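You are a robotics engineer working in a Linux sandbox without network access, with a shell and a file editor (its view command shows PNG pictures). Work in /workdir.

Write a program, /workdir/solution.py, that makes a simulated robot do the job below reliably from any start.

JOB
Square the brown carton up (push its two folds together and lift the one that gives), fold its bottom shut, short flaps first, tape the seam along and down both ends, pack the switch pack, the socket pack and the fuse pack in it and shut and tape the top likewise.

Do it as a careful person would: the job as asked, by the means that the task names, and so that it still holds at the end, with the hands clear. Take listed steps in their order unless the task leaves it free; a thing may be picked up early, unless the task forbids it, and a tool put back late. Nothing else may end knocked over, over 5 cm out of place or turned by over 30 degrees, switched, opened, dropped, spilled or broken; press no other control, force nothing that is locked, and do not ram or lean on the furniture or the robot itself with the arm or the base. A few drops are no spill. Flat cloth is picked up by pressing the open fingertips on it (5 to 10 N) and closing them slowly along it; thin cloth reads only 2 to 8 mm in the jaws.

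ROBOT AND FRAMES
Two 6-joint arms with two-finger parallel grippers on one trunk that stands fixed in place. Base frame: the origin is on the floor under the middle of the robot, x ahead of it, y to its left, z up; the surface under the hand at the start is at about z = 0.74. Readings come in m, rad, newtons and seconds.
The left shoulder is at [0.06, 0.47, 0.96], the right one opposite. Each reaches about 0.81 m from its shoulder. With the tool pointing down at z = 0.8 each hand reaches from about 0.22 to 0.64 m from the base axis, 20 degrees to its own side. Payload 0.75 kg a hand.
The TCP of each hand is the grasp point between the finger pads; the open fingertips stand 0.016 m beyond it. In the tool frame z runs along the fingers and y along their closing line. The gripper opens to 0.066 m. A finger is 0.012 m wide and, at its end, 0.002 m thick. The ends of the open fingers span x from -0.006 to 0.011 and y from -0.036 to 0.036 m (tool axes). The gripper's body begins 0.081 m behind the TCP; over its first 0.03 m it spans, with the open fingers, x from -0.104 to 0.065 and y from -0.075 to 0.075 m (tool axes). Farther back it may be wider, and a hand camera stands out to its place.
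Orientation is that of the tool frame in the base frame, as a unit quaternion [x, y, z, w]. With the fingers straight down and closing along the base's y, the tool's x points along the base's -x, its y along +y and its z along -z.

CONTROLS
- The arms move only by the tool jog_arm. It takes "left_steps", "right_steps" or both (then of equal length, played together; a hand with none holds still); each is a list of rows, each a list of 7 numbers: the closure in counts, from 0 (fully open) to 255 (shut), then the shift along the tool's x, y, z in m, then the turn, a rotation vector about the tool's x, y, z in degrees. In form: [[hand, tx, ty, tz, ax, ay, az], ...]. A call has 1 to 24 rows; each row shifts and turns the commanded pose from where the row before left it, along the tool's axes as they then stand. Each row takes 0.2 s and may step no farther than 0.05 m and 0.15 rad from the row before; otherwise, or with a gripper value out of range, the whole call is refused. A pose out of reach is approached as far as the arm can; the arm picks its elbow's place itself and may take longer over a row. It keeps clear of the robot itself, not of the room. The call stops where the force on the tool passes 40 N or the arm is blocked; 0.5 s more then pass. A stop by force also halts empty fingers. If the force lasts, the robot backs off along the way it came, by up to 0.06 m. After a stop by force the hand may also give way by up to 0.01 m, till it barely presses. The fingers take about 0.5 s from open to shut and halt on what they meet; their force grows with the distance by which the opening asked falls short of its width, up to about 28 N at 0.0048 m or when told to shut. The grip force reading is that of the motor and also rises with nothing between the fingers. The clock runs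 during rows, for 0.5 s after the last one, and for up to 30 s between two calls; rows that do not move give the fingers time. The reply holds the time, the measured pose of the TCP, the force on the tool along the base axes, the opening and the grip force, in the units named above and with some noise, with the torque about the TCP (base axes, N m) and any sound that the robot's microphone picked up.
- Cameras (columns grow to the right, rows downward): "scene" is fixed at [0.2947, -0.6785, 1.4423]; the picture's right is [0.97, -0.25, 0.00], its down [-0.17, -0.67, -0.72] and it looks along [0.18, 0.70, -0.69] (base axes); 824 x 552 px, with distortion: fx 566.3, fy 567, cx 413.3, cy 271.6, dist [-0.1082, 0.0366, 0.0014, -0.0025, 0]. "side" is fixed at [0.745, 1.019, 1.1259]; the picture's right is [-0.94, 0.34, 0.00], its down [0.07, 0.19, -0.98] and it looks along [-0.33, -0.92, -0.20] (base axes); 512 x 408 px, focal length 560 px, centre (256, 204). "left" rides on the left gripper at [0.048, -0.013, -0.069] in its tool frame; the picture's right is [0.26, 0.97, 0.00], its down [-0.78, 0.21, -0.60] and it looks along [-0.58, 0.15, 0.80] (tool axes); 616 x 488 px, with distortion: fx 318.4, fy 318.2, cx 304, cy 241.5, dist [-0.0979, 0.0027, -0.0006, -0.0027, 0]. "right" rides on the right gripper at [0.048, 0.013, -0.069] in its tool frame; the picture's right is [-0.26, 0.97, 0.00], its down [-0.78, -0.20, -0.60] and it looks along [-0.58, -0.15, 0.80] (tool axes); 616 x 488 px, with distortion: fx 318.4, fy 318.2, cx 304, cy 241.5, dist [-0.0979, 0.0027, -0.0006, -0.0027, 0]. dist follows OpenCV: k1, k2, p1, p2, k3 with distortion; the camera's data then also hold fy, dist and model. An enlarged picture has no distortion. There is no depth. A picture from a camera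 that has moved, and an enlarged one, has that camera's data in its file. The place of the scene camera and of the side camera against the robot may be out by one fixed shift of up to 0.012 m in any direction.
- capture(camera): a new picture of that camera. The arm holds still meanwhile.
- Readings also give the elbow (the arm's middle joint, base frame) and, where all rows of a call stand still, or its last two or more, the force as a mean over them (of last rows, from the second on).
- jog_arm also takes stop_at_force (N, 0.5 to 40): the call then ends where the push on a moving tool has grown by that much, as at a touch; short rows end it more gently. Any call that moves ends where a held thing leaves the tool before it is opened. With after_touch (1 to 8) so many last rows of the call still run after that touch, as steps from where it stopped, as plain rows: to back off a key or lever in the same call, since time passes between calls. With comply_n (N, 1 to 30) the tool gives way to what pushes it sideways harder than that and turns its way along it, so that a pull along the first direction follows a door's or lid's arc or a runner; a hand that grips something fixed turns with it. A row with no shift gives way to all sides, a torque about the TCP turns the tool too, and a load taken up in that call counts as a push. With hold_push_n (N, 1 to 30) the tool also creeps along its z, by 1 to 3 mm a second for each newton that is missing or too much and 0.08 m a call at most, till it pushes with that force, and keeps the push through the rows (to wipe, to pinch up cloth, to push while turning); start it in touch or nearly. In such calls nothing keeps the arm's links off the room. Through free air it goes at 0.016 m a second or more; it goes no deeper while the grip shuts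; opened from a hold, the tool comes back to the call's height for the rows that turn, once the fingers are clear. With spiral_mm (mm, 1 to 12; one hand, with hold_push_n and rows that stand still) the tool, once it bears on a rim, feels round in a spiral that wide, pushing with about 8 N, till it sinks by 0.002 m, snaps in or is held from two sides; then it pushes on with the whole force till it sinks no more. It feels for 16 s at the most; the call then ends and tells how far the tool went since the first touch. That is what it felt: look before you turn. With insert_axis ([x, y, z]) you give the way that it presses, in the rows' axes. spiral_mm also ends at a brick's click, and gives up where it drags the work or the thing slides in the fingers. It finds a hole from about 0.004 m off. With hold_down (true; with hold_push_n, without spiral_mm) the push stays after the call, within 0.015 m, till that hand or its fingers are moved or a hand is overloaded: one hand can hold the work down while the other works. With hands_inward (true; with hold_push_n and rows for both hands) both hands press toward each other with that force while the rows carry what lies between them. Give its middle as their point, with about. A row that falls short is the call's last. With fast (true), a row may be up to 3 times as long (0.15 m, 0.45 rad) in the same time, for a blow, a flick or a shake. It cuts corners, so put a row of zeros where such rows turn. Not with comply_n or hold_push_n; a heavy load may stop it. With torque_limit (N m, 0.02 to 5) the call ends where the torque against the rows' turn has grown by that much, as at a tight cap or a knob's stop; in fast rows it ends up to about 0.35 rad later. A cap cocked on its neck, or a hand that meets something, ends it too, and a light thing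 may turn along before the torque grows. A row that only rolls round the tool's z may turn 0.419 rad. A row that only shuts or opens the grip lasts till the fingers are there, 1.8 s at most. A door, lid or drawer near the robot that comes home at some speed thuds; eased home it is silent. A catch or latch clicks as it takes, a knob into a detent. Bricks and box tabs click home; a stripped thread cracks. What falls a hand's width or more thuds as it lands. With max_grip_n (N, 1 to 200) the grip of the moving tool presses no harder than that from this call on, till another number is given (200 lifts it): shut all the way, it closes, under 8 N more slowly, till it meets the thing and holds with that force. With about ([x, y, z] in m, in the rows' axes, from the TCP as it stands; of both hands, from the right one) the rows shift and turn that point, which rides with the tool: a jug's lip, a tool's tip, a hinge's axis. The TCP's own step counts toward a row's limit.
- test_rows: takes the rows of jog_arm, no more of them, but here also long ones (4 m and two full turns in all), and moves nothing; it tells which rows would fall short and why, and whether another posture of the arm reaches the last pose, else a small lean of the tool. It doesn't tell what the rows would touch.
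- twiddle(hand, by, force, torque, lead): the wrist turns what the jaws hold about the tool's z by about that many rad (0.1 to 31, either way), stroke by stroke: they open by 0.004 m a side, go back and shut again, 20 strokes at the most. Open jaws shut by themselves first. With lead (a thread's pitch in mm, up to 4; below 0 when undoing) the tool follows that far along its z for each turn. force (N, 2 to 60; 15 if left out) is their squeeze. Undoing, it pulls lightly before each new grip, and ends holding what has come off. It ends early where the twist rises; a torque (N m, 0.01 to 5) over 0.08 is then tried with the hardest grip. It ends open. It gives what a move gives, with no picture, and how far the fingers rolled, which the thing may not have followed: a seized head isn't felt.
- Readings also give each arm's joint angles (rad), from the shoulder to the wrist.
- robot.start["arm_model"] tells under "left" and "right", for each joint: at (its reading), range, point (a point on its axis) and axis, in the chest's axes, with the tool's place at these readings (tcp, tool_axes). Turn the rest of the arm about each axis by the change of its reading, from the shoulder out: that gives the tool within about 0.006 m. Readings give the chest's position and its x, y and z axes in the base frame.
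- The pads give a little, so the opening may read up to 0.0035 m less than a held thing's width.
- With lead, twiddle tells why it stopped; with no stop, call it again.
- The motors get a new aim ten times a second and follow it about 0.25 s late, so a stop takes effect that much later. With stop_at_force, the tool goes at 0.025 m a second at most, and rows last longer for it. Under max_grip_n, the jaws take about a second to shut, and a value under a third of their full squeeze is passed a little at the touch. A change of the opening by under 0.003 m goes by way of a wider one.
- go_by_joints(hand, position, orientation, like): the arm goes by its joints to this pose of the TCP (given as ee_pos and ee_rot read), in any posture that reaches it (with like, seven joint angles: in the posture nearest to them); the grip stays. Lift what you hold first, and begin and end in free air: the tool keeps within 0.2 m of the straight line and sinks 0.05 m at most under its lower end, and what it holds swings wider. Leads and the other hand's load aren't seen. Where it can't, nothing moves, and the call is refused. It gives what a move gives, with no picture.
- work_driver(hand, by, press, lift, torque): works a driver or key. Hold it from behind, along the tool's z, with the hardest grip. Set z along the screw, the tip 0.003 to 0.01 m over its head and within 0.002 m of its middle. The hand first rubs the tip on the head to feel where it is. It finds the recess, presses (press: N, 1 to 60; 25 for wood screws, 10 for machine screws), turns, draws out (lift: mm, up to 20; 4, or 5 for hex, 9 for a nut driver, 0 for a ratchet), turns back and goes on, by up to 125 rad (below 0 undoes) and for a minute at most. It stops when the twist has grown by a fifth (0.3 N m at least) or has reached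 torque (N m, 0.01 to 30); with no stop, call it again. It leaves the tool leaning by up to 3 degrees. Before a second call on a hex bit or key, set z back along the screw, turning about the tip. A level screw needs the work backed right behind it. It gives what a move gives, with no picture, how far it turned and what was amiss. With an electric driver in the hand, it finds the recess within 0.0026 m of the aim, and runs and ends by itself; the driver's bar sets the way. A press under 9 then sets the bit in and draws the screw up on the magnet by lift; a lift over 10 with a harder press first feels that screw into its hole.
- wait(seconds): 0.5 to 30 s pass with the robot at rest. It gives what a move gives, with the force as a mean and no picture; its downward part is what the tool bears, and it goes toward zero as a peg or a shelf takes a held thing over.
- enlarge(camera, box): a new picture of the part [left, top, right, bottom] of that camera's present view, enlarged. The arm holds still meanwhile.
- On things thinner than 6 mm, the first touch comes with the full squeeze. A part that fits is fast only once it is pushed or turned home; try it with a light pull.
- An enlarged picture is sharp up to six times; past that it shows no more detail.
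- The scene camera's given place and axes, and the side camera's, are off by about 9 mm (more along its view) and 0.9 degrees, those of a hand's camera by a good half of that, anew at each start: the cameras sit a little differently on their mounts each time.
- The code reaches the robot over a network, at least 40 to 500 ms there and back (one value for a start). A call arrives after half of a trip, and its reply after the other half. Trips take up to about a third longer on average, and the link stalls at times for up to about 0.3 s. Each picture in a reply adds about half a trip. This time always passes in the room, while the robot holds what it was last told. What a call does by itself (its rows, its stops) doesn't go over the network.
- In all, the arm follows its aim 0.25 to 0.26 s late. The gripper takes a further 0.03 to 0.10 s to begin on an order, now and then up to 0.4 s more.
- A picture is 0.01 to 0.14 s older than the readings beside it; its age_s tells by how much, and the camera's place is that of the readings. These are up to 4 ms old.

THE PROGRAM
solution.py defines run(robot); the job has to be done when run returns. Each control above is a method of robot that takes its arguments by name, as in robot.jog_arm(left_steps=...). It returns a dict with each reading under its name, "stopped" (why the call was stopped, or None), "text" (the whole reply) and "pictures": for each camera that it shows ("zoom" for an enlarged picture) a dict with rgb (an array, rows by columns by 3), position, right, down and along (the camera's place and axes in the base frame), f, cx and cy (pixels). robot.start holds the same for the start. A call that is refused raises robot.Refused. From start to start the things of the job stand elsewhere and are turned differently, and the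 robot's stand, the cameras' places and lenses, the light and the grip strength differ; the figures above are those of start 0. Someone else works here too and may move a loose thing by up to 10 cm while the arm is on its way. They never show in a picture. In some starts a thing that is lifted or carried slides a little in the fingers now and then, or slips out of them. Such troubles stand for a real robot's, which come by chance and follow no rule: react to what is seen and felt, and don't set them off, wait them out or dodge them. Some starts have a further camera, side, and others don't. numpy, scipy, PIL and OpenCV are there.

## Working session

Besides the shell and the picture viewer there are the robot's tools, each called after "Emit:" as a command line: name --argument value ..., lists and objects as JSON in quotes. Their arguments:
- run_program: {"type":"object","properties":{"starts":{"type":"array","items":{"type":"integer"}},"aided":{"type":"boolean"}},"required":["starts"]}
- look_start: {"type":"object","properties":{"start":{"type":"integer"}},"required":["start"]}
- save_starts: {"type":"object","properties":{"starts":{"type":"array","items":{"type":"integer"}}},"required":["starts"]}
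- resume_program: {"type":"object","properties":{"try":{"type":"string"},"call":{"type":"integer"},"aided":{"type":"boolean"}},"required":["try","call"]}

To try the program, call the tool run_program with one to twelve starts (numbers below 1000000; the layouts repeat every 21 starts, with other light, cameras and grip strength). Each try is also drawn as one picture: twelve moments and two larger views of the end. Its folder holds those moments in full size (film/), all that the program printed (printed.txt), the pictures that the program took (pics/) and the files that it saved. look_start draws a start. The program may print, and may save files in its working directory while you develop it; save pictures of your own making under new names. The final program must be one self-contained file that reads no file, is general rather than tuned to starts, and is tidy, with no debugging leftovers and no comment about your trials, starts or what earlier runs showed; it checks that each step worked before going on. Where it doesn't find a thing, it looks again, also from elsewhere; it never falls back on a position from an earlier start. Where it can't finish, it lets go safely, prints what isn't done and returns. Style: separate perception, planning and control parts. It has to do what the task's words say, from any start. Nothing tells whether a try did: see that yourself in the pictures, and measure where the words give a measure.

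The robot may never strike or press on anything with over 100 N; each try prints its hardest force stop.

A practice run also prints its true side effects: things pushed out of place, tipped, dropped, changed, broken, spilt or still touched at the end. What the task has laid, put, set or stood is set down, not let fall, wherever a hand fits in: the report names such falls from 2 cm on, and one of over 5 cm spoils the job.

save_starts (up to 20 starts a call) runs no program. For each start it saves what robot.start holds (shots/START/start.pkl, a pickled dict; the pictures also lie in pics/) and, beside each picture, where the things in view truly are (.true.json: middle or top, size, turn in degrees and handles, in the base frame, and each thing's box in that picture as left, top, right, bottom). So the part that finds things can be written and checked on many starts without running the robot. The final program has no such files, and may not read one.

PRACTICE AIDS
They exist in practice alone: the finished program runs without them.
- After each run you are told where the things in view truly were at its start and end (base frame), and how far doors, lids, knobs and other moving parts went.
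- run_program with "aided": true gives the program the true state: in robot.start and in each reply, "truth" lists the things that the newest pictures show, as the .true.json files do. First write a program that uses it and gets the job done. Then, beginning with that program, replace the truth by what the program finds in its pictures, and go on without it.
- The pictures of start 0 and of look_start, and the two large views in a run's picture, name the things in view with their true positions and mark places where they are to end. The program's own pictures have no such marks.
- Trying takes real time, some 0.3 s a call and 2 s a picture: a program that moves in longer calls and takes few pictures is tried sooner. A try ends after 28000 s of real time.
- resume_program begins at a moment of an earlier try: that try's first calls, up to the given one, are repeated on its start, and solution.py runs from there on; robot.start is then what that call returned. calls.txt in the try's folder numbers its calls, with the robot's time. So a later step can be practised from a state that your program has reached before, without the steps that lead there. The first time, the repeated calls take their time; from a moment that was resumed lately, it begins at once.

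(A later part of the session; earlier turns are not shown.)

```bash
cd /workdir/dev; for f in e35 e36 e37 e38 e11; do echo "#### $f"; cat $f.py; done; grep -n "^def \|^class \|^    def " lib.py; cat ../shots/19/pics/*scene.true.json | head -120
```

```text
#### e35
def heard(g):
    t=g.last['text']; return t[t.index('heard'):].split('\n')[0] if 'heard' in t else ''
def run(robot):
    LOAD['right']=(.55,A(0,0,.2)+TG.T@A(.075,0,0))
    g=Rig(robot); g.cap('side'); g.cap('scene'); status(g)
    C,B=boxpose(g); u=B[:,0]; w=np.cross(Z,u); az=np.degrees(math.atan2(u[1],u[0])); top=C+.053*Z
    off=np.zeros(3)
    def gpose(a,z,pit):
        Gm=rz(az)@ry(pit)@rx(90); return top+a*u+z*Z+off-Gm@ROLLER,Gm@TG
    def st(tag):
        ro,G,tx=gunframe(g); c,b=boxpose(g); d=ro-c-.053*Z
        print(g.n,tag,'ro',np.round(1000*A(d@u,d@w,d[2])),tx,'C',np.round(1000*A((c-C)@u,(c-C)@w)),'%.0f'%g.truth['back bottom flap']['now'],np.round(g.force('left')),np.round(g.force('right')),heard(g))
    def gun(*ks,**kw): g.path({'right':[gpose(*k) for k in ks]},**kw); st(ks[-1])
    def lp(sy,a,z):
        R=frame(lean((u,48)),sy*w); return tipat(top+a*u+z*Z,R),R,0
    sy,f=choose('left',{sy:[lp(sy,-.075,.08),lp(sy,-.075,-.02)] for sy in(1,-1)},g.q['left'])
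    approach(g,'left',lp(sy,-.075,.08),f); g.go('left',*lp(sy,-.075,-.02),step=.012); st('hold')
    gun((.16,.03,85),free=True); gun((.14,-.05,85),free=True)
    ro,G,tx=gunframe(g); off-=w*((ro-top)@w); print(np.round(G.T@np.column_stack([u,w,Z]),2))
    def wait(t): g.note(robot.wait(seconds=t)); st('wait')
    gun((.098,-.05,85),step=.004); wait(1); wait(1); wait(1); gun((.098,-.03,85),step=.003); gun((.098,-.008,85),step=.003)
    off-=w*.005
    gun((.098,-.003,85),(.092,-.004,80),(.085,-.004,75),step=.002); gun((.07,-.004,70),step=.003); gun((.055,-.004,70),step=.003);  g.zoom_at('scene',top+.1*u,.08)
    wait(1); wait(1); wait(1); gun((.03,-.004,70),step=.003); g.zoom_at('scene',top+.1*u,.08)
#### e36
def heard(g):
    t=g.last['text']; return t[t.index('heard'):].split('\n')[0] if 'heard' in t else ''
def run(robot):
    LOAD['right']=(.55,A(0,0,.2)+TG.T@A(.075,0,0))
    g=Rig(robot); g.cap('side'); g.cap('scene'); status(g)
    C,B=boxpose(g); u=B[:,0]; w=np.cross(Z,u); az=np.degrees(math.atan2(u[1],u[0])); top=C+.053*Z
    off=-.011*w
    def gpose(a,z,pit):
        Gm=rz(az)@ry(pit)@rx(90); return top+a*u+z*Z+off-Gm@ROLLER,Gm@TG
    def st(tag):
        ro,G,tx=gunframe(g); c,b=boxpose(g); d=ro-c-.053*Z
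        print(g.n,tag,'ro',np.round(1000*A(d@u,d@w,d[2])),tx,'C',np.round(1000*A((c-C)@u,(c-C)@w)),'%.0f'%g.truth['back bottom flap']['now'],np.round(g.force('left')),np.round(g.force('right')),heard(g))
    def gun(*ks,**kw): g.path({'right':[gpose(*k) for k in ks]},**kw); st(ks[-1])
    def lp(sy,a,z):
        R=frame(lean((u,48)),sy*w); return tipat(top+a*u+z*Z,R),R,0
    sy=np.sign(g.pose('left')[1][:,1]@w)
    g.go('left',*lp(sy,-.09,.03),step=.01,free=True); st('left up'); g.go('left',*lp(sy,-.2,.1)); g.go('left',A(.36,.2,1.05)); st('left away')
    g.go('right',g.aim['right'][0]+.012*Z,free=True)
    gun((.03,-.004,70),step=.003); gun((0,-.004,65),step=.004); gun((-.03,-.004,60),step=.004); gun((-.06,-.004,52),step=.004); gun((-.09,-.004,45),step=.004);  gun((-.105,-.004,42),step=.004)
    def l2(z):
        P=top+.02*u+.055*w+z*Z; R=within('left',P,frame(lean((u,35),(-w,25)),u)); 
        if R[:,0]@w>0: R=R@rz(180)
        return tipat(P,R),R,255
    sy,f=choose('left',{1:[l2(.07),l2(-.025)]},g.q['left'])
    approach(g,'left',l2(.06),f); g.go('left',*l2(-.025),step=.012); st('hold'); g.zoom_at('scene',top-.05*u,.22)
    gun((-.115,-.002,40),(-.12,-.01,38),(-.105,-.02,36),step=.002); gun((-.098,-.03,35),step=.003); gun((-.098,-.045,35),step=.003); gun((-.098,-.06,35),step=.003); g.zoom_at('side',top-.12*u,.12)
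    gun((-.11,-.06,62),step=.003,turn=.05); g.zoom_at('side',top-.12*u,.12)
    gun((-.17,-.05,62),step=.006); gun((-.19,.06,50)); g.go('left',*l2(.08)); g.zoom_at('side',top-.05*u,.18); g.zoom_at('scene',top,.18)
#### e37
def clamp2(h,sy,C,u,roll,tilt,gap,dz=0,op=.066):
    n=u if h=='left' else -u; w=np.cross(Z,u)
    M=expm(u*math.radians(roll))
    R=expm(np.cross(n,-Z)*math.radians(tilt))@M@frame(n,sy*w)
    return C-n*gap+M@Z*dz-R@A(.002,0,.016),R,counts(op)
def run(robot):
    LOAD['right']=(.55,A(0,0,.2)+TG.T@A(.075,0,0))
    g=Rig(robot); g.cap('scene'); status(g)
    g.go('left',A(.3,.2,1.08),free=True)
    Rg=rz(1); gp=A(.488,-.426,.769)+Rg@A(.045,0,-.005); R=Rg@TG
    g.go('right',g.aim['right'][0]+A(0,0,.05),free=True)
    sy,f=choose('right',{1:[(gp+.2*Z,R),(gp,R)]},g.q['right'])
    g.jmove('right',gp+.22*Z,R,flip=f,free=True); g.go('right',gp+.03*Z,R,step=.02); print(g.gun(),g.force('right'))
    g.go('right',gp+.002*Z,R,step=.006); print(g.gun(),g.force('right'))
    LOAD['right']=(0,np.zeros(3))
    g.go('right',gp,R); print(g.gun(),g.force('right'))
    g.go('right',g=0); print(g.gun(),g.force('right'))
    g.go('right',gp+.15*Z,R,step=.02); print(g.gun()); g.cap('scene')
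    C,B=boxpose(g); u=B[:,0]; az=np.degrees(math.atan2(u[1],u[0])); U=lambda a:rz(a)@A(1,0,0)
    C1=A(.37,-.08,.95); C2=A(.37,-.10,.74+.0535); G=.1135; dz=-.015
    best=[]
    for sg in(1,-1):
        K=[[(C+.1*Z,u,0,55,.135,dz)],[(C,u,0,50,.128,dz)],[(C,u,0,50,G,dz)],[(C+.03*Z,u,0,50,G,dz),(C1,U(-85),0,0,G,dz)],[(C1,U(-85),sg*r,0,G,dz) for r in(45,90,135,180)],[(C2+.05*Z,U(-115),sg*180,35,G,dz)],[(C2-.002*Z,U(-115),sg*180,35,G,dz)],[(C2,U(-115),sg*180,35,.135,dz)],[(C2+.14*Z,U(-115),sg*180,35,.135,dz)]]
        m={h:max((margin(h,[clamp2(h,sy,*k) for ks in K for k in ks],f)[0],sy,f) for sy in(1,-1) for f in(False,True)) for h in H}
        print(sg,m); best.append((min(v[0] for v in m.values()),sg,K,m))
    _,sg,K,m=max(best,key=lambda b:b[0])
    if _<0: return
    for h in H: approach(g,h,clamp2(h,m[h][1],*K[0][0]),m[h][2])
    def go(keys,**kw):
        g.path({h:[clamp2(h,m[h][1],*k) for k in keys] for h in H},**kw); status(g); print('    ',errs(g))
    hi=dict(hands_inward=True,hold_push_n=3)
    go(K[1],free=True); go(K[2],step=.008); go(K[2],hold=8,**hi)
    go(K[3],**hi); go(K[4],**hi); go(K[5],**hi); go(K[6],step=.008,**hi); go(K[7],step=.01); go(K[8],free=True)
    g.zoom_at('scene',C,.28)
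    for k in ('switch pack','socket pack','fuse pack'): print(g.truth[k])
#### e38
def clamp2(h,sy,C,u,roll,tilt,gap,dz=0,op=.066):
    n=u if h=='left' else -u; w=np.cross(Z,u); tilt=tilt*(.8 if h=='left' else 1)
    M=expm(u*math.radians(roll))
    R=M@expm(u*math.radians(sy[1]))@expm(np.cross(n,-Z)*math.radians(tilt*(1 if abs(roll)<90 else -1)))@frame(n,sy[0]*w)
    return C-n*gap+M@Z*dz-R@A(.002,0,.016),R,counts(op)
def splay(g,names,Rf,K):
    C,B=boxpose(g); u=B[:,0]
    PN={h:part(g,n)[0] for h,n in zip(H,names)}
    d=unit((PN['right']-PN['left'])*A(1,1,0))
    def pose(h,sy,th,r,tilt,off=.004):
        n=d if h=='left' else -d
        c,s=cs(th); tip=PN[h]+r*(c*Z+s*n)-off*(s*Z-c*n)
        R=within(h,tip,frame(Rf(h,n,u,tilt),sy*n)); return tipat(tip,R),R,255
    SY={}
    for h in H:
        SY[h],f=choose(h,{sy:[pose(h,sy,*k) for ks in K for k in ks] for sy in(1,-1)},g.q[h])
        approach(g,h,pose(h,SY[h],*K[0][0]),f)
    for i,ks in enumerate(K[1:]):
        g.path({h:[pose(h,SY[h],*k) for k in ks] for h in H},step=.01); status(g,ks[-1][0])
        if i==len(K)-3: g.note(g.r.wait(seconds=6))
def run(robot):
    g=Rig(robot); g.cap('scene'); status(g)
    C,B=boxpose(g); u=B[:,0]; az=np.degrees(math.atan2(u[1],u[0])); U=lambda a:rz(a)@A(1,0,0)
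    C1=A(.37,-.08,.95); C2=A(.38,-.09,.74+.0535); G=.1135; dz=-.01
    best=[]
    for sg in(1,-1):
        K=[[(C+.1*Z,u,0,55,.135,dz)],[(C,u,0,50,.128,dz)],[(C,u,0,50,G,dz)],[(C+.03*Z,u,0,50,G,dz),(C1,U(-85),0,0,G,dz)],[(C1,U(-85),sg*r,0,G,dz) for r in(45,90,135,180)],[(C2+.05*Z,U(-44),sg*180,42,G,dz)],[(C2-.002*Z,U(-44),sg*180,42,G,dz)],[(C2,U(-44),sg*180,42,.13,dz)],[(C2+.14*Z,U(-44),sg*180,55,.15,dz)]]
        m={h:max((margin(h,[clamp2(h,sy,*k) for ks in K for k in ks],f)[0],sy,f) for sy in[(a,b) for a in(1,-1) for b in((0,) if h=='right' else (-35,-20,0,20,35))] for f in(False,True)) for h in H}
        print(sg,m); best.append((min(v[0] for v in m.values()),sg,K,m))
    _,sg,K,m=max(best,key=lambda b:b[0])
    if _<0: return
    for h in H: approach(g,h,clamp2(h,m[h][1],*K[0][0]),m[h][2])
    def go(keys,**kw):
        g.path({h:[clamp2(h,m[h][1],*k) for k in keys] for h in H},**kw); status(g); print('    ',errs(g))
    hi=dict(hands_inward=True,hold_push_n=3)
    go(K[1],free=True); go(K[2],step=.008); go(K[2],hold=8,**hi)
    go(K[3],**hi); go(K[4],**hi); go(K[5],**hi); go(K[6],step=.008,**hi); go(K[7],step=.01); go(K[8],free=True)
    g.zoom_at('scene',C,.28)
    splay(g,('left top flap','right top flap'),lambda h,n,u,t:lean((n,t)),[[(15,.12,20)],[(15,.06,20)],[(0,.06,20),(-30,.06,22),(-60,.06,25)],[(-90,.06,25),(-105,.06,25)],[(-60,.09,25),(-10,.13,25)]])
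    splay(g,('back top flap','front top flap'),lambda h,n,u,t:lean((n,t)) if h=='right' else lean((n,t-15),(u,30)),[[(15,.12,25)],[(15,.062,25)],[(0,.06,25),(-30,.06,25)],[(-60,.06,25)],[(-30,.09,25),(0,.13,25)]])
    g.zoom_at('scene',C,.28)
    for k in ('switch pack','socket pack','fuse pack','left top flap','front top flap','left bottom flap'): print(g.truth[k])
#### e11
def run(robot):
    g=Rig(robot); g.cap('scene'); g.cap('side'); print(g.carton())
    C,B=boxpose(g); u=B[:,0]; print(C,B)
    def st(tag=''):
        c,b=boxpose(g); print(g.n,tag,'C',c,'az %.0f'%np.degrees(math.atan2(b[1,0],b[0,0])),'h',np.round(b[:,1],2),g.angles(),g.force('left'),g.force('right'))
    g.go('left',[.22,.2,1.12],DOWN,free=True)
    P=part(g,'front bottom flap')[0]; n=B[:,2]*A(1,1,0); R=frame(-Z,-n)
    g.go('right',g.aim['right'][0]+.1*Z)
    g.jmove('right',P+.11*Z,R); g.go('right',P+.11*Z,R,60,free=True); g.show('right'); print(joints(g.last,'right'))
    g.go('right',P-.002*Z,R,step=.015); st('down')
    g.go('right',g=255,max_grip_n=15); st('grip'); g.show('right')
    g.go('right',P+.025*Z,R,step=.01); st('lift'); g.zoom_at('side',C+.05*Z,.28)
    C1=A(.39,-.07,C[2]); ang=10-np.degrees(math.atan2(u[1],u[0]))
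    g.path({'right':[(C+(C1-C)*k+rz(ang*k)@(P-C)+.025*Z,rz(ang*k)@R) for k in (.25,.5,.75,1)]},turn=.08); st('turned')
    g.go('right',g.aim['right'][0]-.027*Z,step=.006); st('set'); g.zoom_at('side',C+.05*Z,.28)
    g.go('right',g=60); g.go('right',g.aim['right'][0]+.12*Z); st('free'); print(joints(g.last,'right'))
    g.zoom_at('scene',C+.05*Z,.28)
5:def rx(d): return Rot.from_euler('x',d,degrees=True).as_matrix()
6:def ry(d): return Rot.from_euler('y',d,degrees=True).as_matrix()
7:def rz(d): return Rot.from_euler('z',d,degrees=True).as_matrix()
9:def unit(v): v=A(v); return v/np.linalg.norm(v)
10:def frame(z,y):
12:def rotvec(R): return Rot.from_matrix(R).as_rotvec()
13:def expm(v): return Rot.from_rotvec(v).as_matrix()
19:def wrap(q): return (q+math.pi)%(2*math.pi)-math.pi
20:def solve(h,p,R,flip):
23:def inlim(q,m=.02): return bool(((q>LIM[:,0]+m)&(q<LIM[:,1]-m)).all())
24:def near(h,p,R,q0):
32:def tfk(h,q): return fk(h,q+OFFS[h])[:2]
33:class Rig:
34:    def __init__(s,robot):
40:    def read(s,h): return A(s.last[h+'_ee_pos']),Rot.from_quat(s.last[h+'_ee_rot']).as_matrix()
41:    def meas(s,h):
44:    def sync(s,h):
46:    def note(s,r):
51:    def pose(s,h): return tfk(h,s.meas(h))
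52:    def force(s,h): return A(s.last[h+'_contact_force'])
53:    def path(s,way,step=0.03,turn=0.12,hold=0,free=False,**kw):
78:    def play(s,Q,hold=0,free=False,**kw):
103:    def settle(s,h,tol=.004):
111:    def jline(s,tg,**kw):
118:    def jmove(s,h,p,R,flip=False,g=None,**kw):
125:    def gun(s):
127:    def go(s,h,p=None,R=None,g=None,**kw): return s.path({h:[(p,R,g)]},**kw)
128:    def both(s,l,r,**kw): return s.path({'left':[l],'right':[r]},**kw)
129:    def show(s,h,tag=''):
132:    def cap(s,c):
134:    def zoom(s,c,box):
136:    def zoom_at(s,c,P,half):
141:    def angles(s):
143:    def carton(s):
147:def shoulder(h): return A(0.06,0.47 if h=='left' else -0.47,0.96)
148:def _r(ax,a):
151:def gravity(h,q):
160:def fk(h,q):
167:def ik(h,p,R,flip=False):
177:def joints(r,h): return np.delete(A(r[h+'_joint angles']),2)
179:def cs(d): return math.cos(math.radians(d)),math.sin(math.radians(d))
180:def boxpose(g):
186:def plan_ok(h,poses,q0,verbose=True):
194:def part(g,name):
196:def status(g,tag=''):
198:def inward(g,name):
200:def lean(*vs):
202:def within(h,P,R,far=.578):
209:def tipat(P,R): return P-R@A(.002,0,.016)
210:def counts(g): return int(round(255*(1-min(1,g/.066))))
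211:def flap_pose(P,n,R0,th,lam,gap,r):
216:def clamp(h,sy,C,B,t1,t2,gap,op=.066):
220:def errs(g): return [np.round((g.pose(h)[0]-g.aim[h][0])*1000) for h in H]
221:def dense(poses,turn=.1,step=.03):
227:def margin(h,poses,flip):
235:def choose(h,variants,q0):
241:def approach(g,h,pose,flip,via=1.08):
246:def gunframe(g):
{"time_s": 0.0, "things": [{"name": "brown carton", "centre": [0.363, -0.089, 0.742], "size": [0.22, 0.101, 0.004], "yaw": -87.0, "tilt": 0, "foot_top_z": [0.74, 0.743]}, {"name": "switch pack", "centre": [0.452, 0.159, 0.757], "size": [0.115, 0.056, 0.034], "yaw": -175.0, "tilt": 0, "foot_top_z": [0.74, 0.774], "box": [319, 233, 375, 265]}, {"name": "brown carton inside", "top": [0.318, -0.091, 0.818], "size": [0.208, 0.138], "yaw": -87.0}, {"name": "socket pack", "centre": [0.61, 0.132, 0.759], "size": [0.115, 0.056, 0.038], "yaw": 118.0, "tilt": 0, "foot_top_z": [0.74, 0.778], "box": [399, 210, 451, 254]}, {"name": "fuse pack", "centre": [0.63, -0.096, 0.757], "size": [0.085, 0.05, 0.034], "yaw": 72.0, "tilt": 0, "foot_top_z": [0.74, 0.774], "box": [464, 272, 499, 315]}, {"name": "brown carton back wall", "centre": [0.371, -0.238, 0.751], "moves": "turns", "axis": [-1.0, -0.05, 0.0], "pivot": [0.377, -0.348, 0.749], "now": 178.0, "shut_open": [90.0, 0.0], "box": [333, 337, 445, 450]}, {"name": "brown carton right wall", "centre": [0.373, -0.274, 0.744], "moves": "turns", "axis": [-1.0, -0.05, 0.0], "pivot": [0.369, -0.199, 0.743], "now": 2.0, "shut_open": [90.0, 0.0], "box": [389, 427, 442, 450]}, {"name": "brown carton back bottom flap", "centre": [0.282, -0.243, 0.751], "handles": [[0.254, -0.28, 0.751]], "moves": "turns", "axis": [0.05, -1.0, 0.0], "pivot": [0.32, -0.241, 0.751], "now": 0.0, "shut_open": [90.0, 0.0], "box": [294, 357, 387, 467]},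 {"name": "brown carton back top flap", "centre": [0.46, -0.234, 0.751], "handles": [[0.489, -0.232, 0.751]], "moves": "turns", "axis": [-0.05, 1.0, 0.0], "pivot": [0.422, -0.236, 0.751], "now": 0.0, "shut_open": [90.0, 0.0], "box": [386, 324, 484, 424]}, {"name": "brown carton right bottom flap", "centre": [0.288, -0.278, 0.744], "handles": [[0.257, -0.256, 0.744]], "moves": "turns", "axis": [-0.05, 1.0, -0.03], "pivot": [0.326, -0.276, 0.744], "now": -0.0, "shut_open": [90.0, 0.0], "box": [344, 448, 387, 468]}, {"name": "brown carton right top flap", "centre": [0.458, -0.269, 0.744], "handles": [[0.487, -0.267, 0.744]], "moves": "turns", "axis": [0.05, -1.0, 0.03], "pivot": [0.42, -0.271, 0.744], "now": -0.0, "shut_open": [90.0, 0.0], "box": [445, 408, 481, 424]}, {"name": "brown carton left wall", "centre": [0.361, -0.054, 0.748], "moves": "turns", "axis": [-1.0, -0.05, 0.0], "pivot": [0.365, -0.129, 0.749], "now": 2.0, "shut_open": [90.0, 0.0], "box": [306, 292, 383, 356]}, {"name": "brown carton front bottom flap", "centre": [0.274, -0.094, 0.742], "handles": [[0.242, -0.06, 0.742]], "moves": "turns", "axis": [-0.05, 1.0, 0.0], "pivot": [0.312, -0.091, 0.742], "now": 0.0, "shut_open": [90.0, 0.0], "box": [267, 322, 333, 403]}, {"name": "brown carton front top flap", "centre": [0.452, -0.084, 0.742], "handles": [[0.481, -0.082, 0.742]], "moves": "turns", "axis": [0.05, -1.0, 0.0], "pivot": [0.413, -0.086, 0.742], "now": 0.0, "shut_open": [90.0, 0.0], "box": [386, 286, 420, 338]}, {"name": "brown carton left bottom flap", "centre": [0.276, -0.058, 0.748], "handles": [[0.248, -0.084, 0.749]], "moves": "turns", "axis": [0.05, -1.0, 0.03], "pivot": [0.314, -0.056, 0.748], "now": 0.0, "shut_open": [90.0, 0.0], "box": [269, 308, 335, 370]}, {"name": "brown carton left top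 flap", "centre": [0.446, -0.049, 0.748], "handles": [[0.475, -0.047, 0.748]], "moves": "turns", "axis": [-0.05, 1.0, -0.03], "pivot": [0.408, -0.051, 0.748], "now": 0.0, "shut_open": [90.0, 0.0], "box": [352, 283, 419, 337]}]}
```

```bash
cd /workdir; cat dev/lay2.py; sed -n 179,260p dev/lib.py; ls v | head -50
```

```text
import json,glob,numpy as np,cv2
exec(open('/workdir/dev/lib.py').read())
tiles=[]
for s in range(20):
    T={}
    for f in glob.glob(f'/workdir/shots/{s}/pics/*.true.json'):
        t=json.load(open(f))
        for x in (t['things'] if isinstance(t,dict) else t): T[x['name']]=x
    o=f"{s:2d} "
    im=np.full((330,250,3),255,'u1')
    px=lambda p:(int((p[0]-.05)*320),int((.42-p[1])*320))
    def rect(c,yaw,a,b,col):
        R=rz(yaw)[:2,:2]; cv2.polylines(im,[np.array([px(A(c[:2])+R@A(i*a/2,j*b/2)) for i,j in((1,1),(1,-1),(-1,-1),(-1,1))])],True,col,1)
    c=T['brown carton']; u=rz(c['yaw'])@A(1,0,0); cc=A(c['centre'])+.075*u; rect(cc,c['yaw'],.37,.25,(60,100,150))
    o+=f"C({cc[0]:.2f},{cc[1]:.2f},{c['yaw']:.0f}) "
    for n,col,sz in(('switch pack',(0,200,0),(.115,.056)),('socket pack',(60,60,60),(.115,.056)),('fuse pack',(0,130,255),(.085,.05)),('red tape gun',(0,0,255),(.307,.125))):
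        if n not in T: o+=n+' ? '; continue
        p=A(T[n]['centre']); y=T[n].get('yaw',0); rect(p,y,*sz,col)
        d=[np.linalg.norm((p-shoulder(h))[:2]) for h in H]; h=H[int(np.argmin(d))]; b=np.degrees(np.arctan2(*(p-shoulder(h))[[1,0]]))
        o+=f"{n[:3]}({p[0]:.2f},{p[1]:.2f}) {h[0]}{min(d):.2f} a{abs((y-b+90)%180-90):.0f} | "
    for h in H: cv2.circle(im,px(shoulder(h)),int(.58*320),(200,200,200),1)
    rect((.38,-.10),-42,.227,.157,(255,0,0))
    cv2.putText(im,str(s),(3,15),0,.5,(0,0,0)); cv2.line(im,px((.17,.5)),px((.17,-.7)),(150,150,150)); tiles.append(im); print(o)
cv2.imwrite('/workdir/v/a.png',np.vstack([np.hstack(tiles[i:i+7]+[tiles[0]*0]*(7-len(tiles[i:i+7]))) for i in(0,7,14)]))
def cs(d): return math.cos(math.radians(d)),math.sin(math.radians(d))
def boxpose(g):
    """centre of the walls and axes (u, h: bottom->top, w: front->back)"""
    T=g.truth; P=lambda k:A(T[k]['pivot'])
    h=unit(-A(T['right wall']['axis'])); u=-A(T['front bottom flap']['axis']); u=unit(u-h*(u@h)); w=np.cross(u,h)
    co,si=cs(T['right wall']['now'])
    return A(T['brown carton']['centre'])+.075*(co*u+si*w),np.column_stack([u,h,w])
def plan_ok(h,poses,q0,verbose=True):
    out=[]
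    for p,R in poses:
        qa=near(h,p,R,q0)
        if qa is None: out.append(None); print('  none',h,p); continue
        q0=qa[0]; out.append(qa)
        if verbose: print('  ',h[0],np.round(np.degrees(q0)),qa[1])
    return out
def part(g,name):
    t=g.truth[name]; return A(t['pivot']),unit(t['axis']),t['now']
def status(g,tag=''):
    c,b=boxpose(g); print(g.n,tag,'C',np.round(c,3),'az%.0f'%np.degrees(math.atan2(b[1,0],b[0,0])),'h',np.round(b[:2,1],2),g.angles(),np.round(g.force('left')),np.round(g.force('right')))
def inward(g,name):
    P,ax,now=part(g,name); n=unit(np.cross(ax,Z)); return P,n
def lean(*vs):
    return unit(-Z+sum(A(v)*math.tan(math.radians(a)) for v,a in vs))
def within(h,P,R,far=.578):
    """lean the tool about its fingertip P towards the shoulder until the wrist is within reach"""
    for _ in range(90):
        d=shoulder(h)-P
        if np.linalg.norm(d+.216*R[:,2])<=far: break
        R=expm(unit(np.cross(-R[:,2],d))*.01)@R
    return R
def tipat(P,R): return P-R@A(.002,0,.016)
def counts(g): return int(round(255*(1-min(1,g/.066))))
def flap_pose(P,n,R0,th,lam,gap,r):
    ax=np.cross(Z,n); M=expm(ax*math.radians(lam)); F=expm(ax*math.radians(th)); R=M@R0
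    tipo=P+F@(r*Z-.0035*n)
    return tipo+M@n*max(gap,.0035)/2-R@A(.002,0,.016),R,(255 if gap==0 else counts(gap))

def clamp(h,sy,C,B,t1,t2,gap,op=.066):
    u,hh,w=B.T; n=u if h=='left' else -u
    R=frame(n,sy*w); R=expm(np.cross(n,-w)*math.radians(t1))@expm(np.cross(n,-Z)*math.radians(t2))@R
    return C-n*gap+op/2*w-R@A(.002,sy*op/2,.016),R,counts(op)
def errs(g): return [np.round((g.pose(h)[0]-g.aim[h][0])*1000) for h in H]
def dense(poses,turn=.1,step=.03):
    o=[poses[0][:2]]
    for a,b in zip(poses,poses[1:]):
        rv=rotvec(a[1].T@b[1]); n=max(1,math.ceil(np.linalg.norm(rv)/turn),math.ceil(np.linalg.norm(b[0]-a[0])/step))
        o+=[(a[0]+(b[0]-a[0])*i/n,a[1]@expm(rv*i/n)) for i in range(1,n+1)]
    return o
def margin(h,poses,flip):
    q=solve(h,*poses[0][:2],flip); m=1; Q=[]
    if q is None: return -9,Q
    for p,R in dense(poses):
        qa=near(h,p,R,q)
        if qa is None: return -5,Q
        m=min(m,(qa[0]-LIM[:,0]).min(),(LIM[:,1]-qa[0]).min(),.6-np.abs(qa[0]-q).max(),.4); q=qa[0]; Q.append(q)
    return m,Q
def choose(h,variants,q0):
    o=[]
    for k,poses in variants.items():
        for f in (False,True):
            m,Q=margin(h,poses,f); o.append((m-(.02*np.abs(Q[0]-q0).sum() if Q else 0),m,k,f))
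    o.sort(key=lambda x:-x[0]); print('  choose',h,[(round(x[1],2),x[2],x[3]) for x in o[:3]]); return o[0][2:]
def approach(g,h,pose,flip,via=1.08):
    p,R=g.aim[h]
    g.jmove(h,pose[0],pose[1],flip,g=pose[2] if len(pose)>2 else None,free=True)

TG=ry(-46)@DOWN@rz(180); ROLLER=A(.188,-.033,-.003)
def gunframe(g):
    t=g.truth['red tape gun']; c=A(t['centre']); d=unit(c-A(t['handles'][0])); p,R=g.pose('right')
    gy=-R[:,1]; gz=unit(np.cross(d,gy)); G=np.column_stack([d,np.cross(gz,d),gz])@rz(-11.5)
    ro=c+G@A(.141,-.05,0)
    return ro,G,'t%.0f ty%.0f'%(np.degrees(math.atan2(R[:,2]@G[:,0],-R[:,2]@G[:,2])),np.degrees(G[:,0]@R[:,1]))
a.png
b.png
lay.png
m0.png
m12.png
m18.png
m6.png
s3.png
s4.png
```

```bash
cd /workdir; OMP_NUM_THREADS=1 python3 dev/lay2.py
```

```text
 0 C(0.29,-0.12,-81) swi(0.32,0.16) l0.40 a39 | soc(0.47,0.13) l0.53 a10 | fus(0.56,-0.04) r0.66 a56 | red tape gun ? 
 1 C(0.34,-0.19,-64) swi(0.35,0.12) l0.46 a79 | soc(0.49,0.09) l0.57 a65 | fus(0.59,0.02) l0.70 a68 | red(0.46,-0.46) r0.40 a7 | 
 2 C(0.48,-0.23,-66) swi(0.46,0.16) l0.50 a65 | soc(0.64,0.16) l0.66 a3 | fus(0.53,0.04) l0.64 a50 | red tape gun ? 
 3 C(0.45,-0.09,-81) swi(0.39,0.20) l0.43 a16 | soc(0.61,0.17) l0.63 a3 | fus(0.63,-0.07) r0.70 a73 | red(0.43,-0.38) r0.38 a16 | 
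 4 C(0.43,-0.11,-73) swi(0.31,0.19) l0.38 a2 | soc(0.48,0.18) l0.52 a57 | fus(0.60,0.17) l0.62 a58 | red tape gun ? 
 5 C(0.38,-0.10,-90) swi(0.32,0.21) l0.37 a37 | soc(0.47,0.21) l0.48 a21 | fus(0.60,0.09) l0.67 a64 | red tape gun ? 
 6 C(0.46,-0.04,-111) swi(0.36,0.25) l0.37 a1 | soc(0.51,0.23) l0.51 a25 | fus(0.68,0.21) l0.68 a16 | red tape gun ? 
 7 C(0.39,-0.14,-77) swi(0.32,0.23) l0.36 a37 | soc(0.50,0.20) l0.52 a45 | fus(0.67,0.23) l0.65 a86 | red tape gun ? 
 8 C(0.39,-0.12,-90) swi(0.33,0.15) l0.41 a82 | soc(0.50,0.17) l0.53 a26 | fus(0.58,0.07) l0.65 a1 | red tape gun ? 
 9 C(0.42,-0.23,-84) swi(0.35,0.06) l0.51 a63 | soc(0.50,0.07) l0.59 a11 | fus(0.61,-0.13) r0.65 a65 | red tape gun ? 
10 C(0.40,-0.23,-107) swi(0.31,0.08) l0.47 a36 | soc(0.42,0.08) l0.53 a57 | fus(0.54,0.10) l0.61 a63 | red tape gun ? 
11 C(0.41,-0.10,-110) swi(0.41,0.17) l0.46 a59 | soc(0.68,0.20) l0.67 a29 | fus(0.66,0.09) l0.71 a35 | red(0.54,-0.36) r0.49 a21 | 
12 C(0.34,-0.04,-90) swi(0.26,0.23) l0.31 a8 | soc(0.49,0.26) l0.48 a56 | fus(0.58,0.07) l0.66 a12 | red(0.51,-0.35) r0.47 a10 | 
13 C(0.34,-0.17,-74) swi(0.38,0.13) l0.47 a38 | soc(0.52,0.13) l0.58 a87 | fus(0.59,-0.11) r0.64 a88 | red tape gun ? 
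14 C(0.43,-0.17,-86) swi(0.36,0.11) l0.47 a10 | soc(0.51,0.14) l0.56 a10 | fus(0.65,0.11) l0.70 a49 | red tape gun ? 
15 C(0.38,-0.23,-87) swi(0.34,0.05) l0.51 a80 | soc(0.60,0.04) l0.69 a60 | fus(0.46,0.09) l0.55 a59 | red(0.50,-0.47) r0.44 a12 | 
16 C(0.31,-0.21,-85) swi(0.24,0.07) l0.44 a14 | soc(0.39,0.08) l0.52 a32 | fus(0.60,-0.17) r0.62 a63 | red(0.44,-0.47) r0.38 a15 | 
17 C(0.37,-0.08,-79) swi(0.31,0.21) l0.36 a19 | soc(0.50,0.27) l0.48 a10 | fus(0.56,0.08) l0.63 a64 | red(0.42,-0.32) r0.39 a20 | 
18 C(0.42,-0.09,-75) swi(0.40,0.19) l0.44 a59 | soc(0.66,0.20) l0.66 a53 | fus(0.54,0.17) l0.57 a48 | red tape gun ? 
19 C(0.37,-0.16,-87) swi(0.45,0.16) l0.50 a43 | soc(0.61,0.13) l0.65 a30 | fus(0.63,-0.10) r0.68 a39 | red tape gun ? 
```

View /workdir/v/a.png

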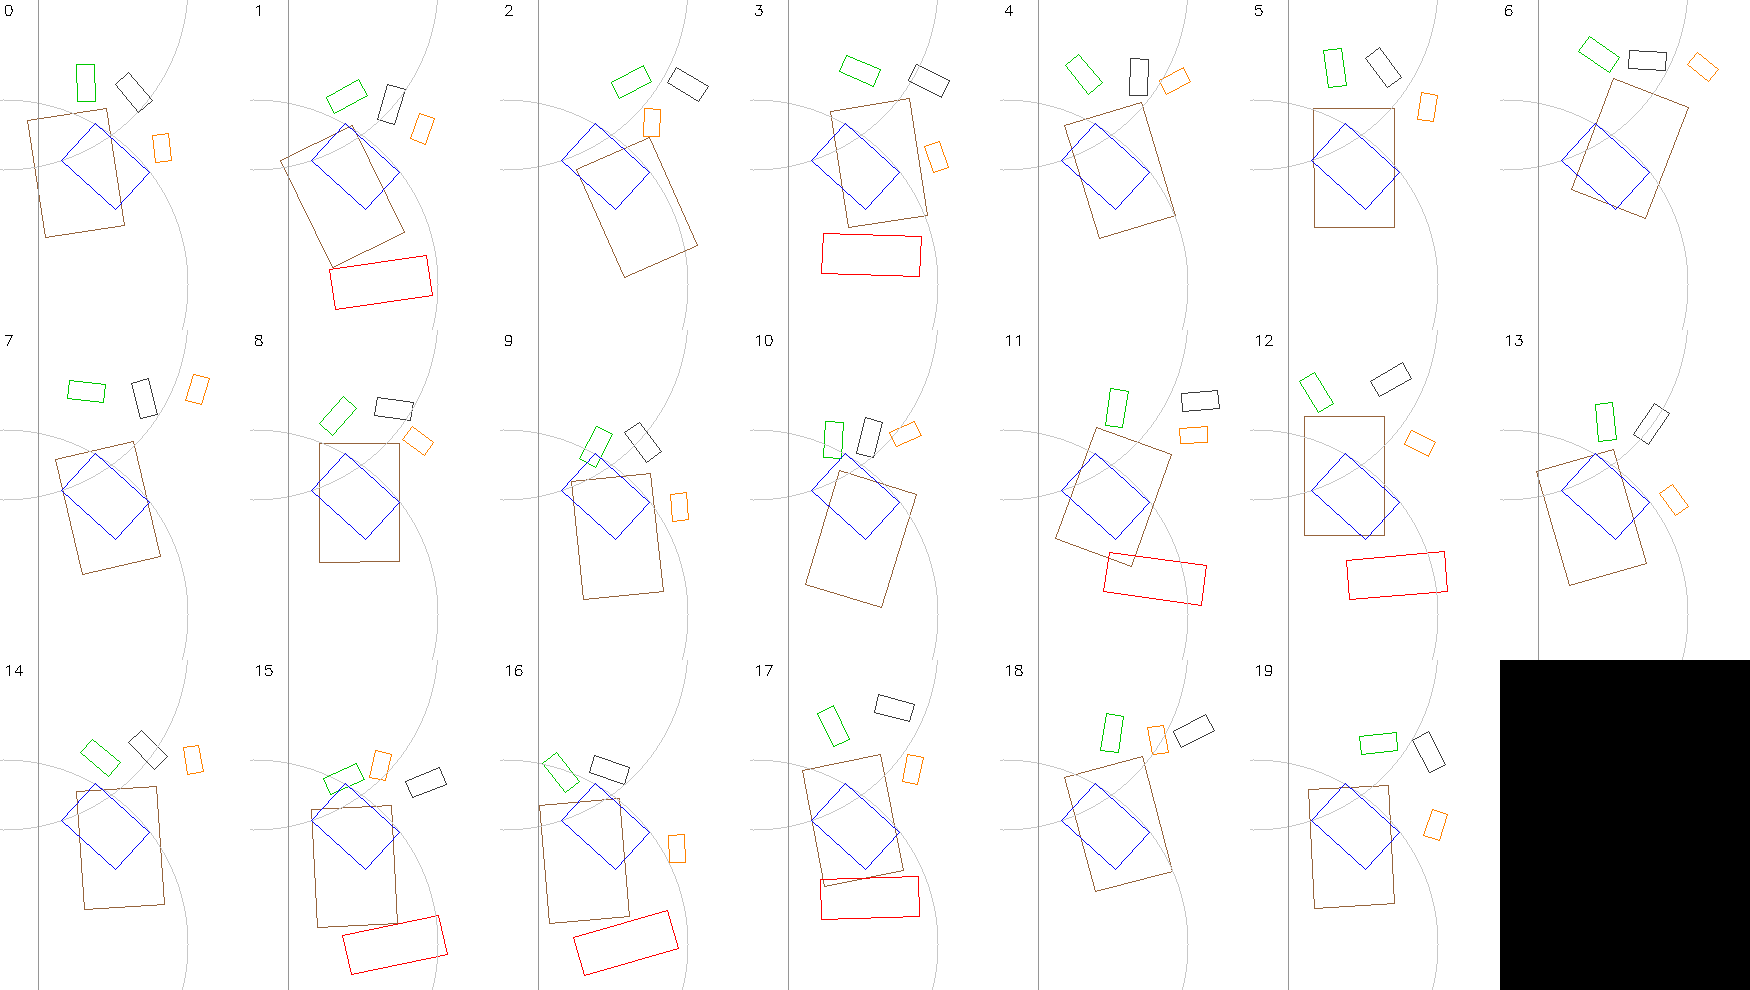

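```bash
cd /workdir; ls runs | tr '\n' ' '; echo; cat runs/016_start19/printed.txt | cut -c1-220 | head -40; cat runs/018_start19/printed.txt | cut -c1-200 | head -30; cat runs/035_start19/printed.txt | cut -c1-250 | head -40
```

```text
002_start6 003_start3 004_start3 005_start0 006_start14 007_start14 008_start14 009_start14 010_start14 011_start14 012_start14 013_start5 014_start19 014_start8 015_start19 016_start19 017_start19 018_start19 019_start3 020_start3 021_start3 022_start3 023_start3 024_start3 025_start19 026_start19 027_start19 028_start19 029_start19 030_start19 031_start19 032_start19 033_start19 034_start19 034_start3 034_start8 035_start19 036_start19 036_start8 037_start19 038_start19 039_start19 040_start19 041_start19 042_start19 043_start19 044_start19 045_start19 046_start19 047_start19 048_start19 049_start19 050_start19 051_start19 052_start19 053_start19 054_start19 055_start19 056_start19 057_start19 058_start15 058_start9 059_start11 059_start16 
[2]  l p[0.3566 0.0485 0.7738] e[-1.2 -0.4 -0.1] er[ 0.1  0.1 -0.1] F[-3.9  1.7  3.6] w0.0001 g26.4
[2]  r p[ 0.3793 -0.375   0.7731] e[-0.8  1.5 -0.8] er[ 0.1  0.4 -0.2] F[-4.6  0.9  3.4] w0.0 g26.0
2 c[0.363, -0.089, 0.742] yaw-87.0 tilt0 rw=2 [-1.   2.7 -3.6] [ 6.5 -0.1 -6.9] [array([ 3., -1.,  1.]), array([ 3., -1., -0.])]
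2 c[0.364, -0.092, 0.742] yaw-87.0 tilt0 rw=2 [-6.1 11.6  5.8] [ 5.9 -4.9 -0.7] [array([ 4.,  4., -1.]), array([ 5., -8., -0.])]
2 c[0.369, -0.093, 0.742] yaw-88.0 tilt0 rw=2 [-7.7 18.5 10. ] [  2.7 -12.3   0.5] [array([10., 10., -1.]), array([  8., -17.,  -1.])]
4 c[0.375, -0.094, 0.742] yaw-88.0 tilt0 rw=3 [-9.3 24.  14.5] [  6.3 -16.5  -5.4] [array([15., 17., -1.]), array([ 13., -27.,  -1.])]
6 c[0.379, -0.096, 0.742] yaw-88.0 tilt0 rw=5 [-11.3  26.8  16.3] [  4.5 -20.9  -4.9] [array([20., 21., -1.]), array([ 16., -34.,  -1.])]
9 c[0.381, -0.097, 0.742] yaw-88.0 tilt0 rw=7 [-9.6 27.4 15.2] [  5.  -20.3  -5.4] [array([21., 22., -1.]), array([ 17., -38.,  -1.])]
13 c[0.381, -0.097, 0.742] yaw-88.0 tilt0 rw=11 [-8.9 27.2 15. ] [  5.7 -21.1  -3.4] [array([21., 22., -1.]), array([ 18., -38.,  -0.])]
18 c[0.381, -0.097, 0.742] yaw-89.0 tilt0 rw=16 [5.3 5.5 3.7] [  3.7 -16.8  -2.8] [array([22., 18., -1.]), array([ 16., -34.,   0.])]
25 c[0.38, -0.095, 0.742] yaw-88.0 tilt0 rw=24 [5.8 4.1 3.4] [  0.5 -15.6  -1.4] [array([22., 17., -1.]), array([ 17., -28.,   2.])]
35 c[0.376, -0.094, 0.742] yaw-88.0 tilt0 rw=34 [4.1 3.3 1.3] [ -0.2 -12.1   0.5] [array([20., 14., -1.]), array([ 15., -22.,   3.])]
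50 c[0.371, -0.095, 0.742] yaw-87.0 tilt0 rw=50 [0.5 7.2 6.7] [ 0.3 -9.1  2.3] [array([16., 12., -1.]), array([ 15., -18.,   6.])]
70 c[0.37, -0.096, 0.742] yaw-87.0 tilt0 rw=73 [3.7 2.8 4.3] [ 1.  -5.3  1.5] [array([17., 11., -1.]), array([ 13., -10.,   8.])]
90 c[0.367, -0.097, 0.743] yaw-87.0 tilt1 rw=95 [2.8 2.8 4.4] [-2.2 -4.6  7.2] [array([15., 10., -2.]), array([11., -6.,  8.])]
105 c[0.366, -0.121, 0.751] yaw-88.0 tilt5 rw=121 [-0.7 10.  15.2] [-4.4 -9.9  2.9] [array([17., 11.,  4.]), array([  9., -13.,   0.])]
90 c[0.365, -0.118, 0.742] yaw-88.0 tilt0 rw=104 [-3.2  9.  14.5] [6.3 5.3 1. ] [array([17., 10.,  5.]), array([ 4., -2.,  4.])]
75 c[0.365, -0.118, 0.742] yaw-88.0 tilt0 rw=91 [-3.4  9.3 13.7] [-0.2  2.4  9. ] [array([17.,  9.,  5.]), array([ 3.,  2., 12.])]
60 c[0.366, -0.118, 0.744] yaw-88.0 tilt2 ftf=3 rw=77 [-2.5  8.1 13. ] [-8.  -7.  34.5] [array([17.,  9.,  4.]), array([ 8.,  1., 22.])]
45 c[0.371, -0.099, 0.742] yaw-88.0 tilt0 ftf=1 rw=46 [ 5.1 -4.8  0.8] [ 2.9 -2.7  6.8] [array([ 7., -2.,  7.]), array([ 9., -8.,  3.])]
30 c[0.369, -0.096, 0.742] yaw-88.0 tilt0 ftf=1 rw=39 [ 3.8 -7.6 -0.6] [1.7 1.3 2.9] [array([-1., -8.,  6.]), array([ 2., -2.,  0.])]
c[0.369, -0.096, 0.742] yaw-88.0 tilt0 ftf=1 rw=39
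c[0.369, -0.096, 0.742] yaw-88.0 tilt0 ftf=1 rw=39
c[0.365, -0.121, 0.751] yaw-88.0 tilt5 rw=120
c[0.365, -0.137, 0.756] yaw-88.0 tilt8 rw=134
c[0.359, -0.129, 0.753] yaw-85.0 tilt6 rw=135
c[0.359, -0.129, 0.742] yaw-86.0 tilt0 rw=130
c[0.359, -0.135, 0.742] yaw-86.0 tilt0 rw=135 [ 0.4 -1.1 16.8]
c[0.359, -0.135, 0.742] yaw-86.0 tilt0 rw=135 [ -3.3 -11.4  35. ]
  STOP stopped in row 3 (right hand): the force on the tool passed its limit at 40 N (the readings are from after the stop); the commanded pose is now the measured one
c[0.36, -0.132, 0.742] yaw-87.0 tilt0 rw=135 [-1.7 -1.3  2.5]
  STOP stopped in row 10 (right hand): the force on the tool passed its limit at 40 N (the readings are from after the stop); the commanded pose is now the measured one
c[0.36, -0.132, 0.742] yaw-87.0 tilt0 ftf=1 rw=135 [-2.8 -2.5  1.9]
  STOP stopped in row 11 (right hand): the force on the tool passed its limit at 40 N (the readings are from after the stop); the commanded pose is now the measured one
c[0.361, -0.131, 0.745] yaw-87.0 tilt4 ftf=4 ltf=1 rtf=-1 rw=135 [-2.8 -2.7  1.8]
  STOP stopped in row 13 (right hand): the force on the tool passed its limit at 40 N (the readings are from after the stop); the commanded pose is now the measured one
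c[0.367, -0.131, 0.742] yaw-85.0 tilt0 ftf=1 ltf=1 rtf=-1 rw=135 [-3.6 -2.3  1.8]
c[0.363, -0.136, 0.742] yaw-86.0 tilt0 ftf=1 ltf=1 rtf=-1 rw=135 [ 9.2  8.1 15.9]
c[0.353, -0.134, 0.742] yaw-87.0 tilt0 ftf=1 ltf=1 rtf=-1 rw=128 [ 1.8  1.5 -5.7]
c[0.35, -0.117, 0.742] yaw-85.0 tilt0 ftf=1 ltf=1 rtf=-1 rw=101 [-1.   0.  -5.1]
c[0.35, -0.117, 0.742] yaw-85.0 tilt0 ftf=1 ltf=1 rtf=-1 rw=92 [-0.5 -0.6 -6.2]
c[0.35, -0.117, 0.742] yaw-85.0 tilt0 ftf=1 ltf=1 rtf=-1 rw=92
1  C [ 0.339 -0.097  0.817] az-83 h [0.99 0.12] ftf=1 ltf=1 rtf=-1 rw=92 [ 0. -1.  1.] [ 2.  1. -3.]
  choose left [(np.float64(0.23), 1, True), (np.float64(-5.45), -1, False), (np.float64(-5.6), 1, False)]
  choose right [(np.float64(0.22), 1, False), (np.float64(-0.17), -1, True), (np.float64(-5.6), -1, False)]
  settle right [1. 4. 3.] [-3. -0. -4.]
7  C [ 0.339 -0.097  0.817] az-83 h [0.99 0.12] ftf=1 ltf=1 rtf=-1 rw=92 [-2.  4.  5.] [2. 1. 3.]
     [array([ 2., -0., -1.]), array([-3., -0., -4.])]
8  C [ 0.339 -0.1    0.817] az-83 h [0.99 0.12] ftf=1 ltf=1 rtf=-1 rw=90 [-5.  8.  5.] [-4. -4.  4.]
     [array([ 3.,  1., -1.]), array([-3., -3., -6.])]
9  C [ 0.34  -0.1    0.817] az-83 h [0.99 0.12] ftf=1 ltf=1 rtf=-1 rw=90 [-4.  7.  5.] [-4. -5.  4.]
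     [array([ 3.,  1., -1.]), array([-2., -3., -7.])]
10  C [ 0.385 -0.093  0.924] az-83 h [0.99 0.13] ftf=1 ltf=1 rtf=-1 rw=88 [-6.  8.  3.] [-5. -6.  3.]
     [array([ 6.,  0., -5.]), array([ 3., -3., -9.])]
11  C [ 0.384 -0.094  0.932] az-84 h [-0.01  0.03] ftf=1 ltf=1 rtf=-1 rw=90 [-3.  7. -2.] [ 6. -6. -6.]
     [array([ 8.,  1., -7.]), array([ 3., -3., -9.])]
12  C [ 0.379 -0.1    0.895] az-44 h [-0.05  0.02] ftf=1 ltf=1 rtf=-1 rw=88 [-3. 10.  2.] [-11.  -6.   0.]
     [array([-4., -2., -6.]), array([  3.,  -6., -13.])]
13  C [ 0.377 -0.104  0.866] az-42 h [-0. -0.] ftf=1 ltf=1 rtf=-1 rw=86 [-7. 11.  9.] [ 7. -6.  6.]
     [array([-7., -8., -6.]), array([ 4., -8., -6.])]
14  C [ 0.377 -0.101  0.866] az-42 h [-0. -0.] ftf=1 ltf=1 rtf=-1 rw=86 [ 3. -8. -4.] [-15.  -4.   2.]
     [array([ 7., -7., -6.]), array([ -9.,   9., -12.])]
  settle left [ 6. -7. -5.] [ -0.   2. -13.]
  settle right [ -4.   7. -14.] [-1.  0. -9.]
17  C [ 0.377 -0.101  0.866] az-42 h [-0. -0.] ftf=1 ltf=1 rtf=-1 rw=86 [ 2. -6. -3.] [-8. -2. -3.]
     [array([ -1.,   3., -14.]), array([-1.,  0., -9.])]
```

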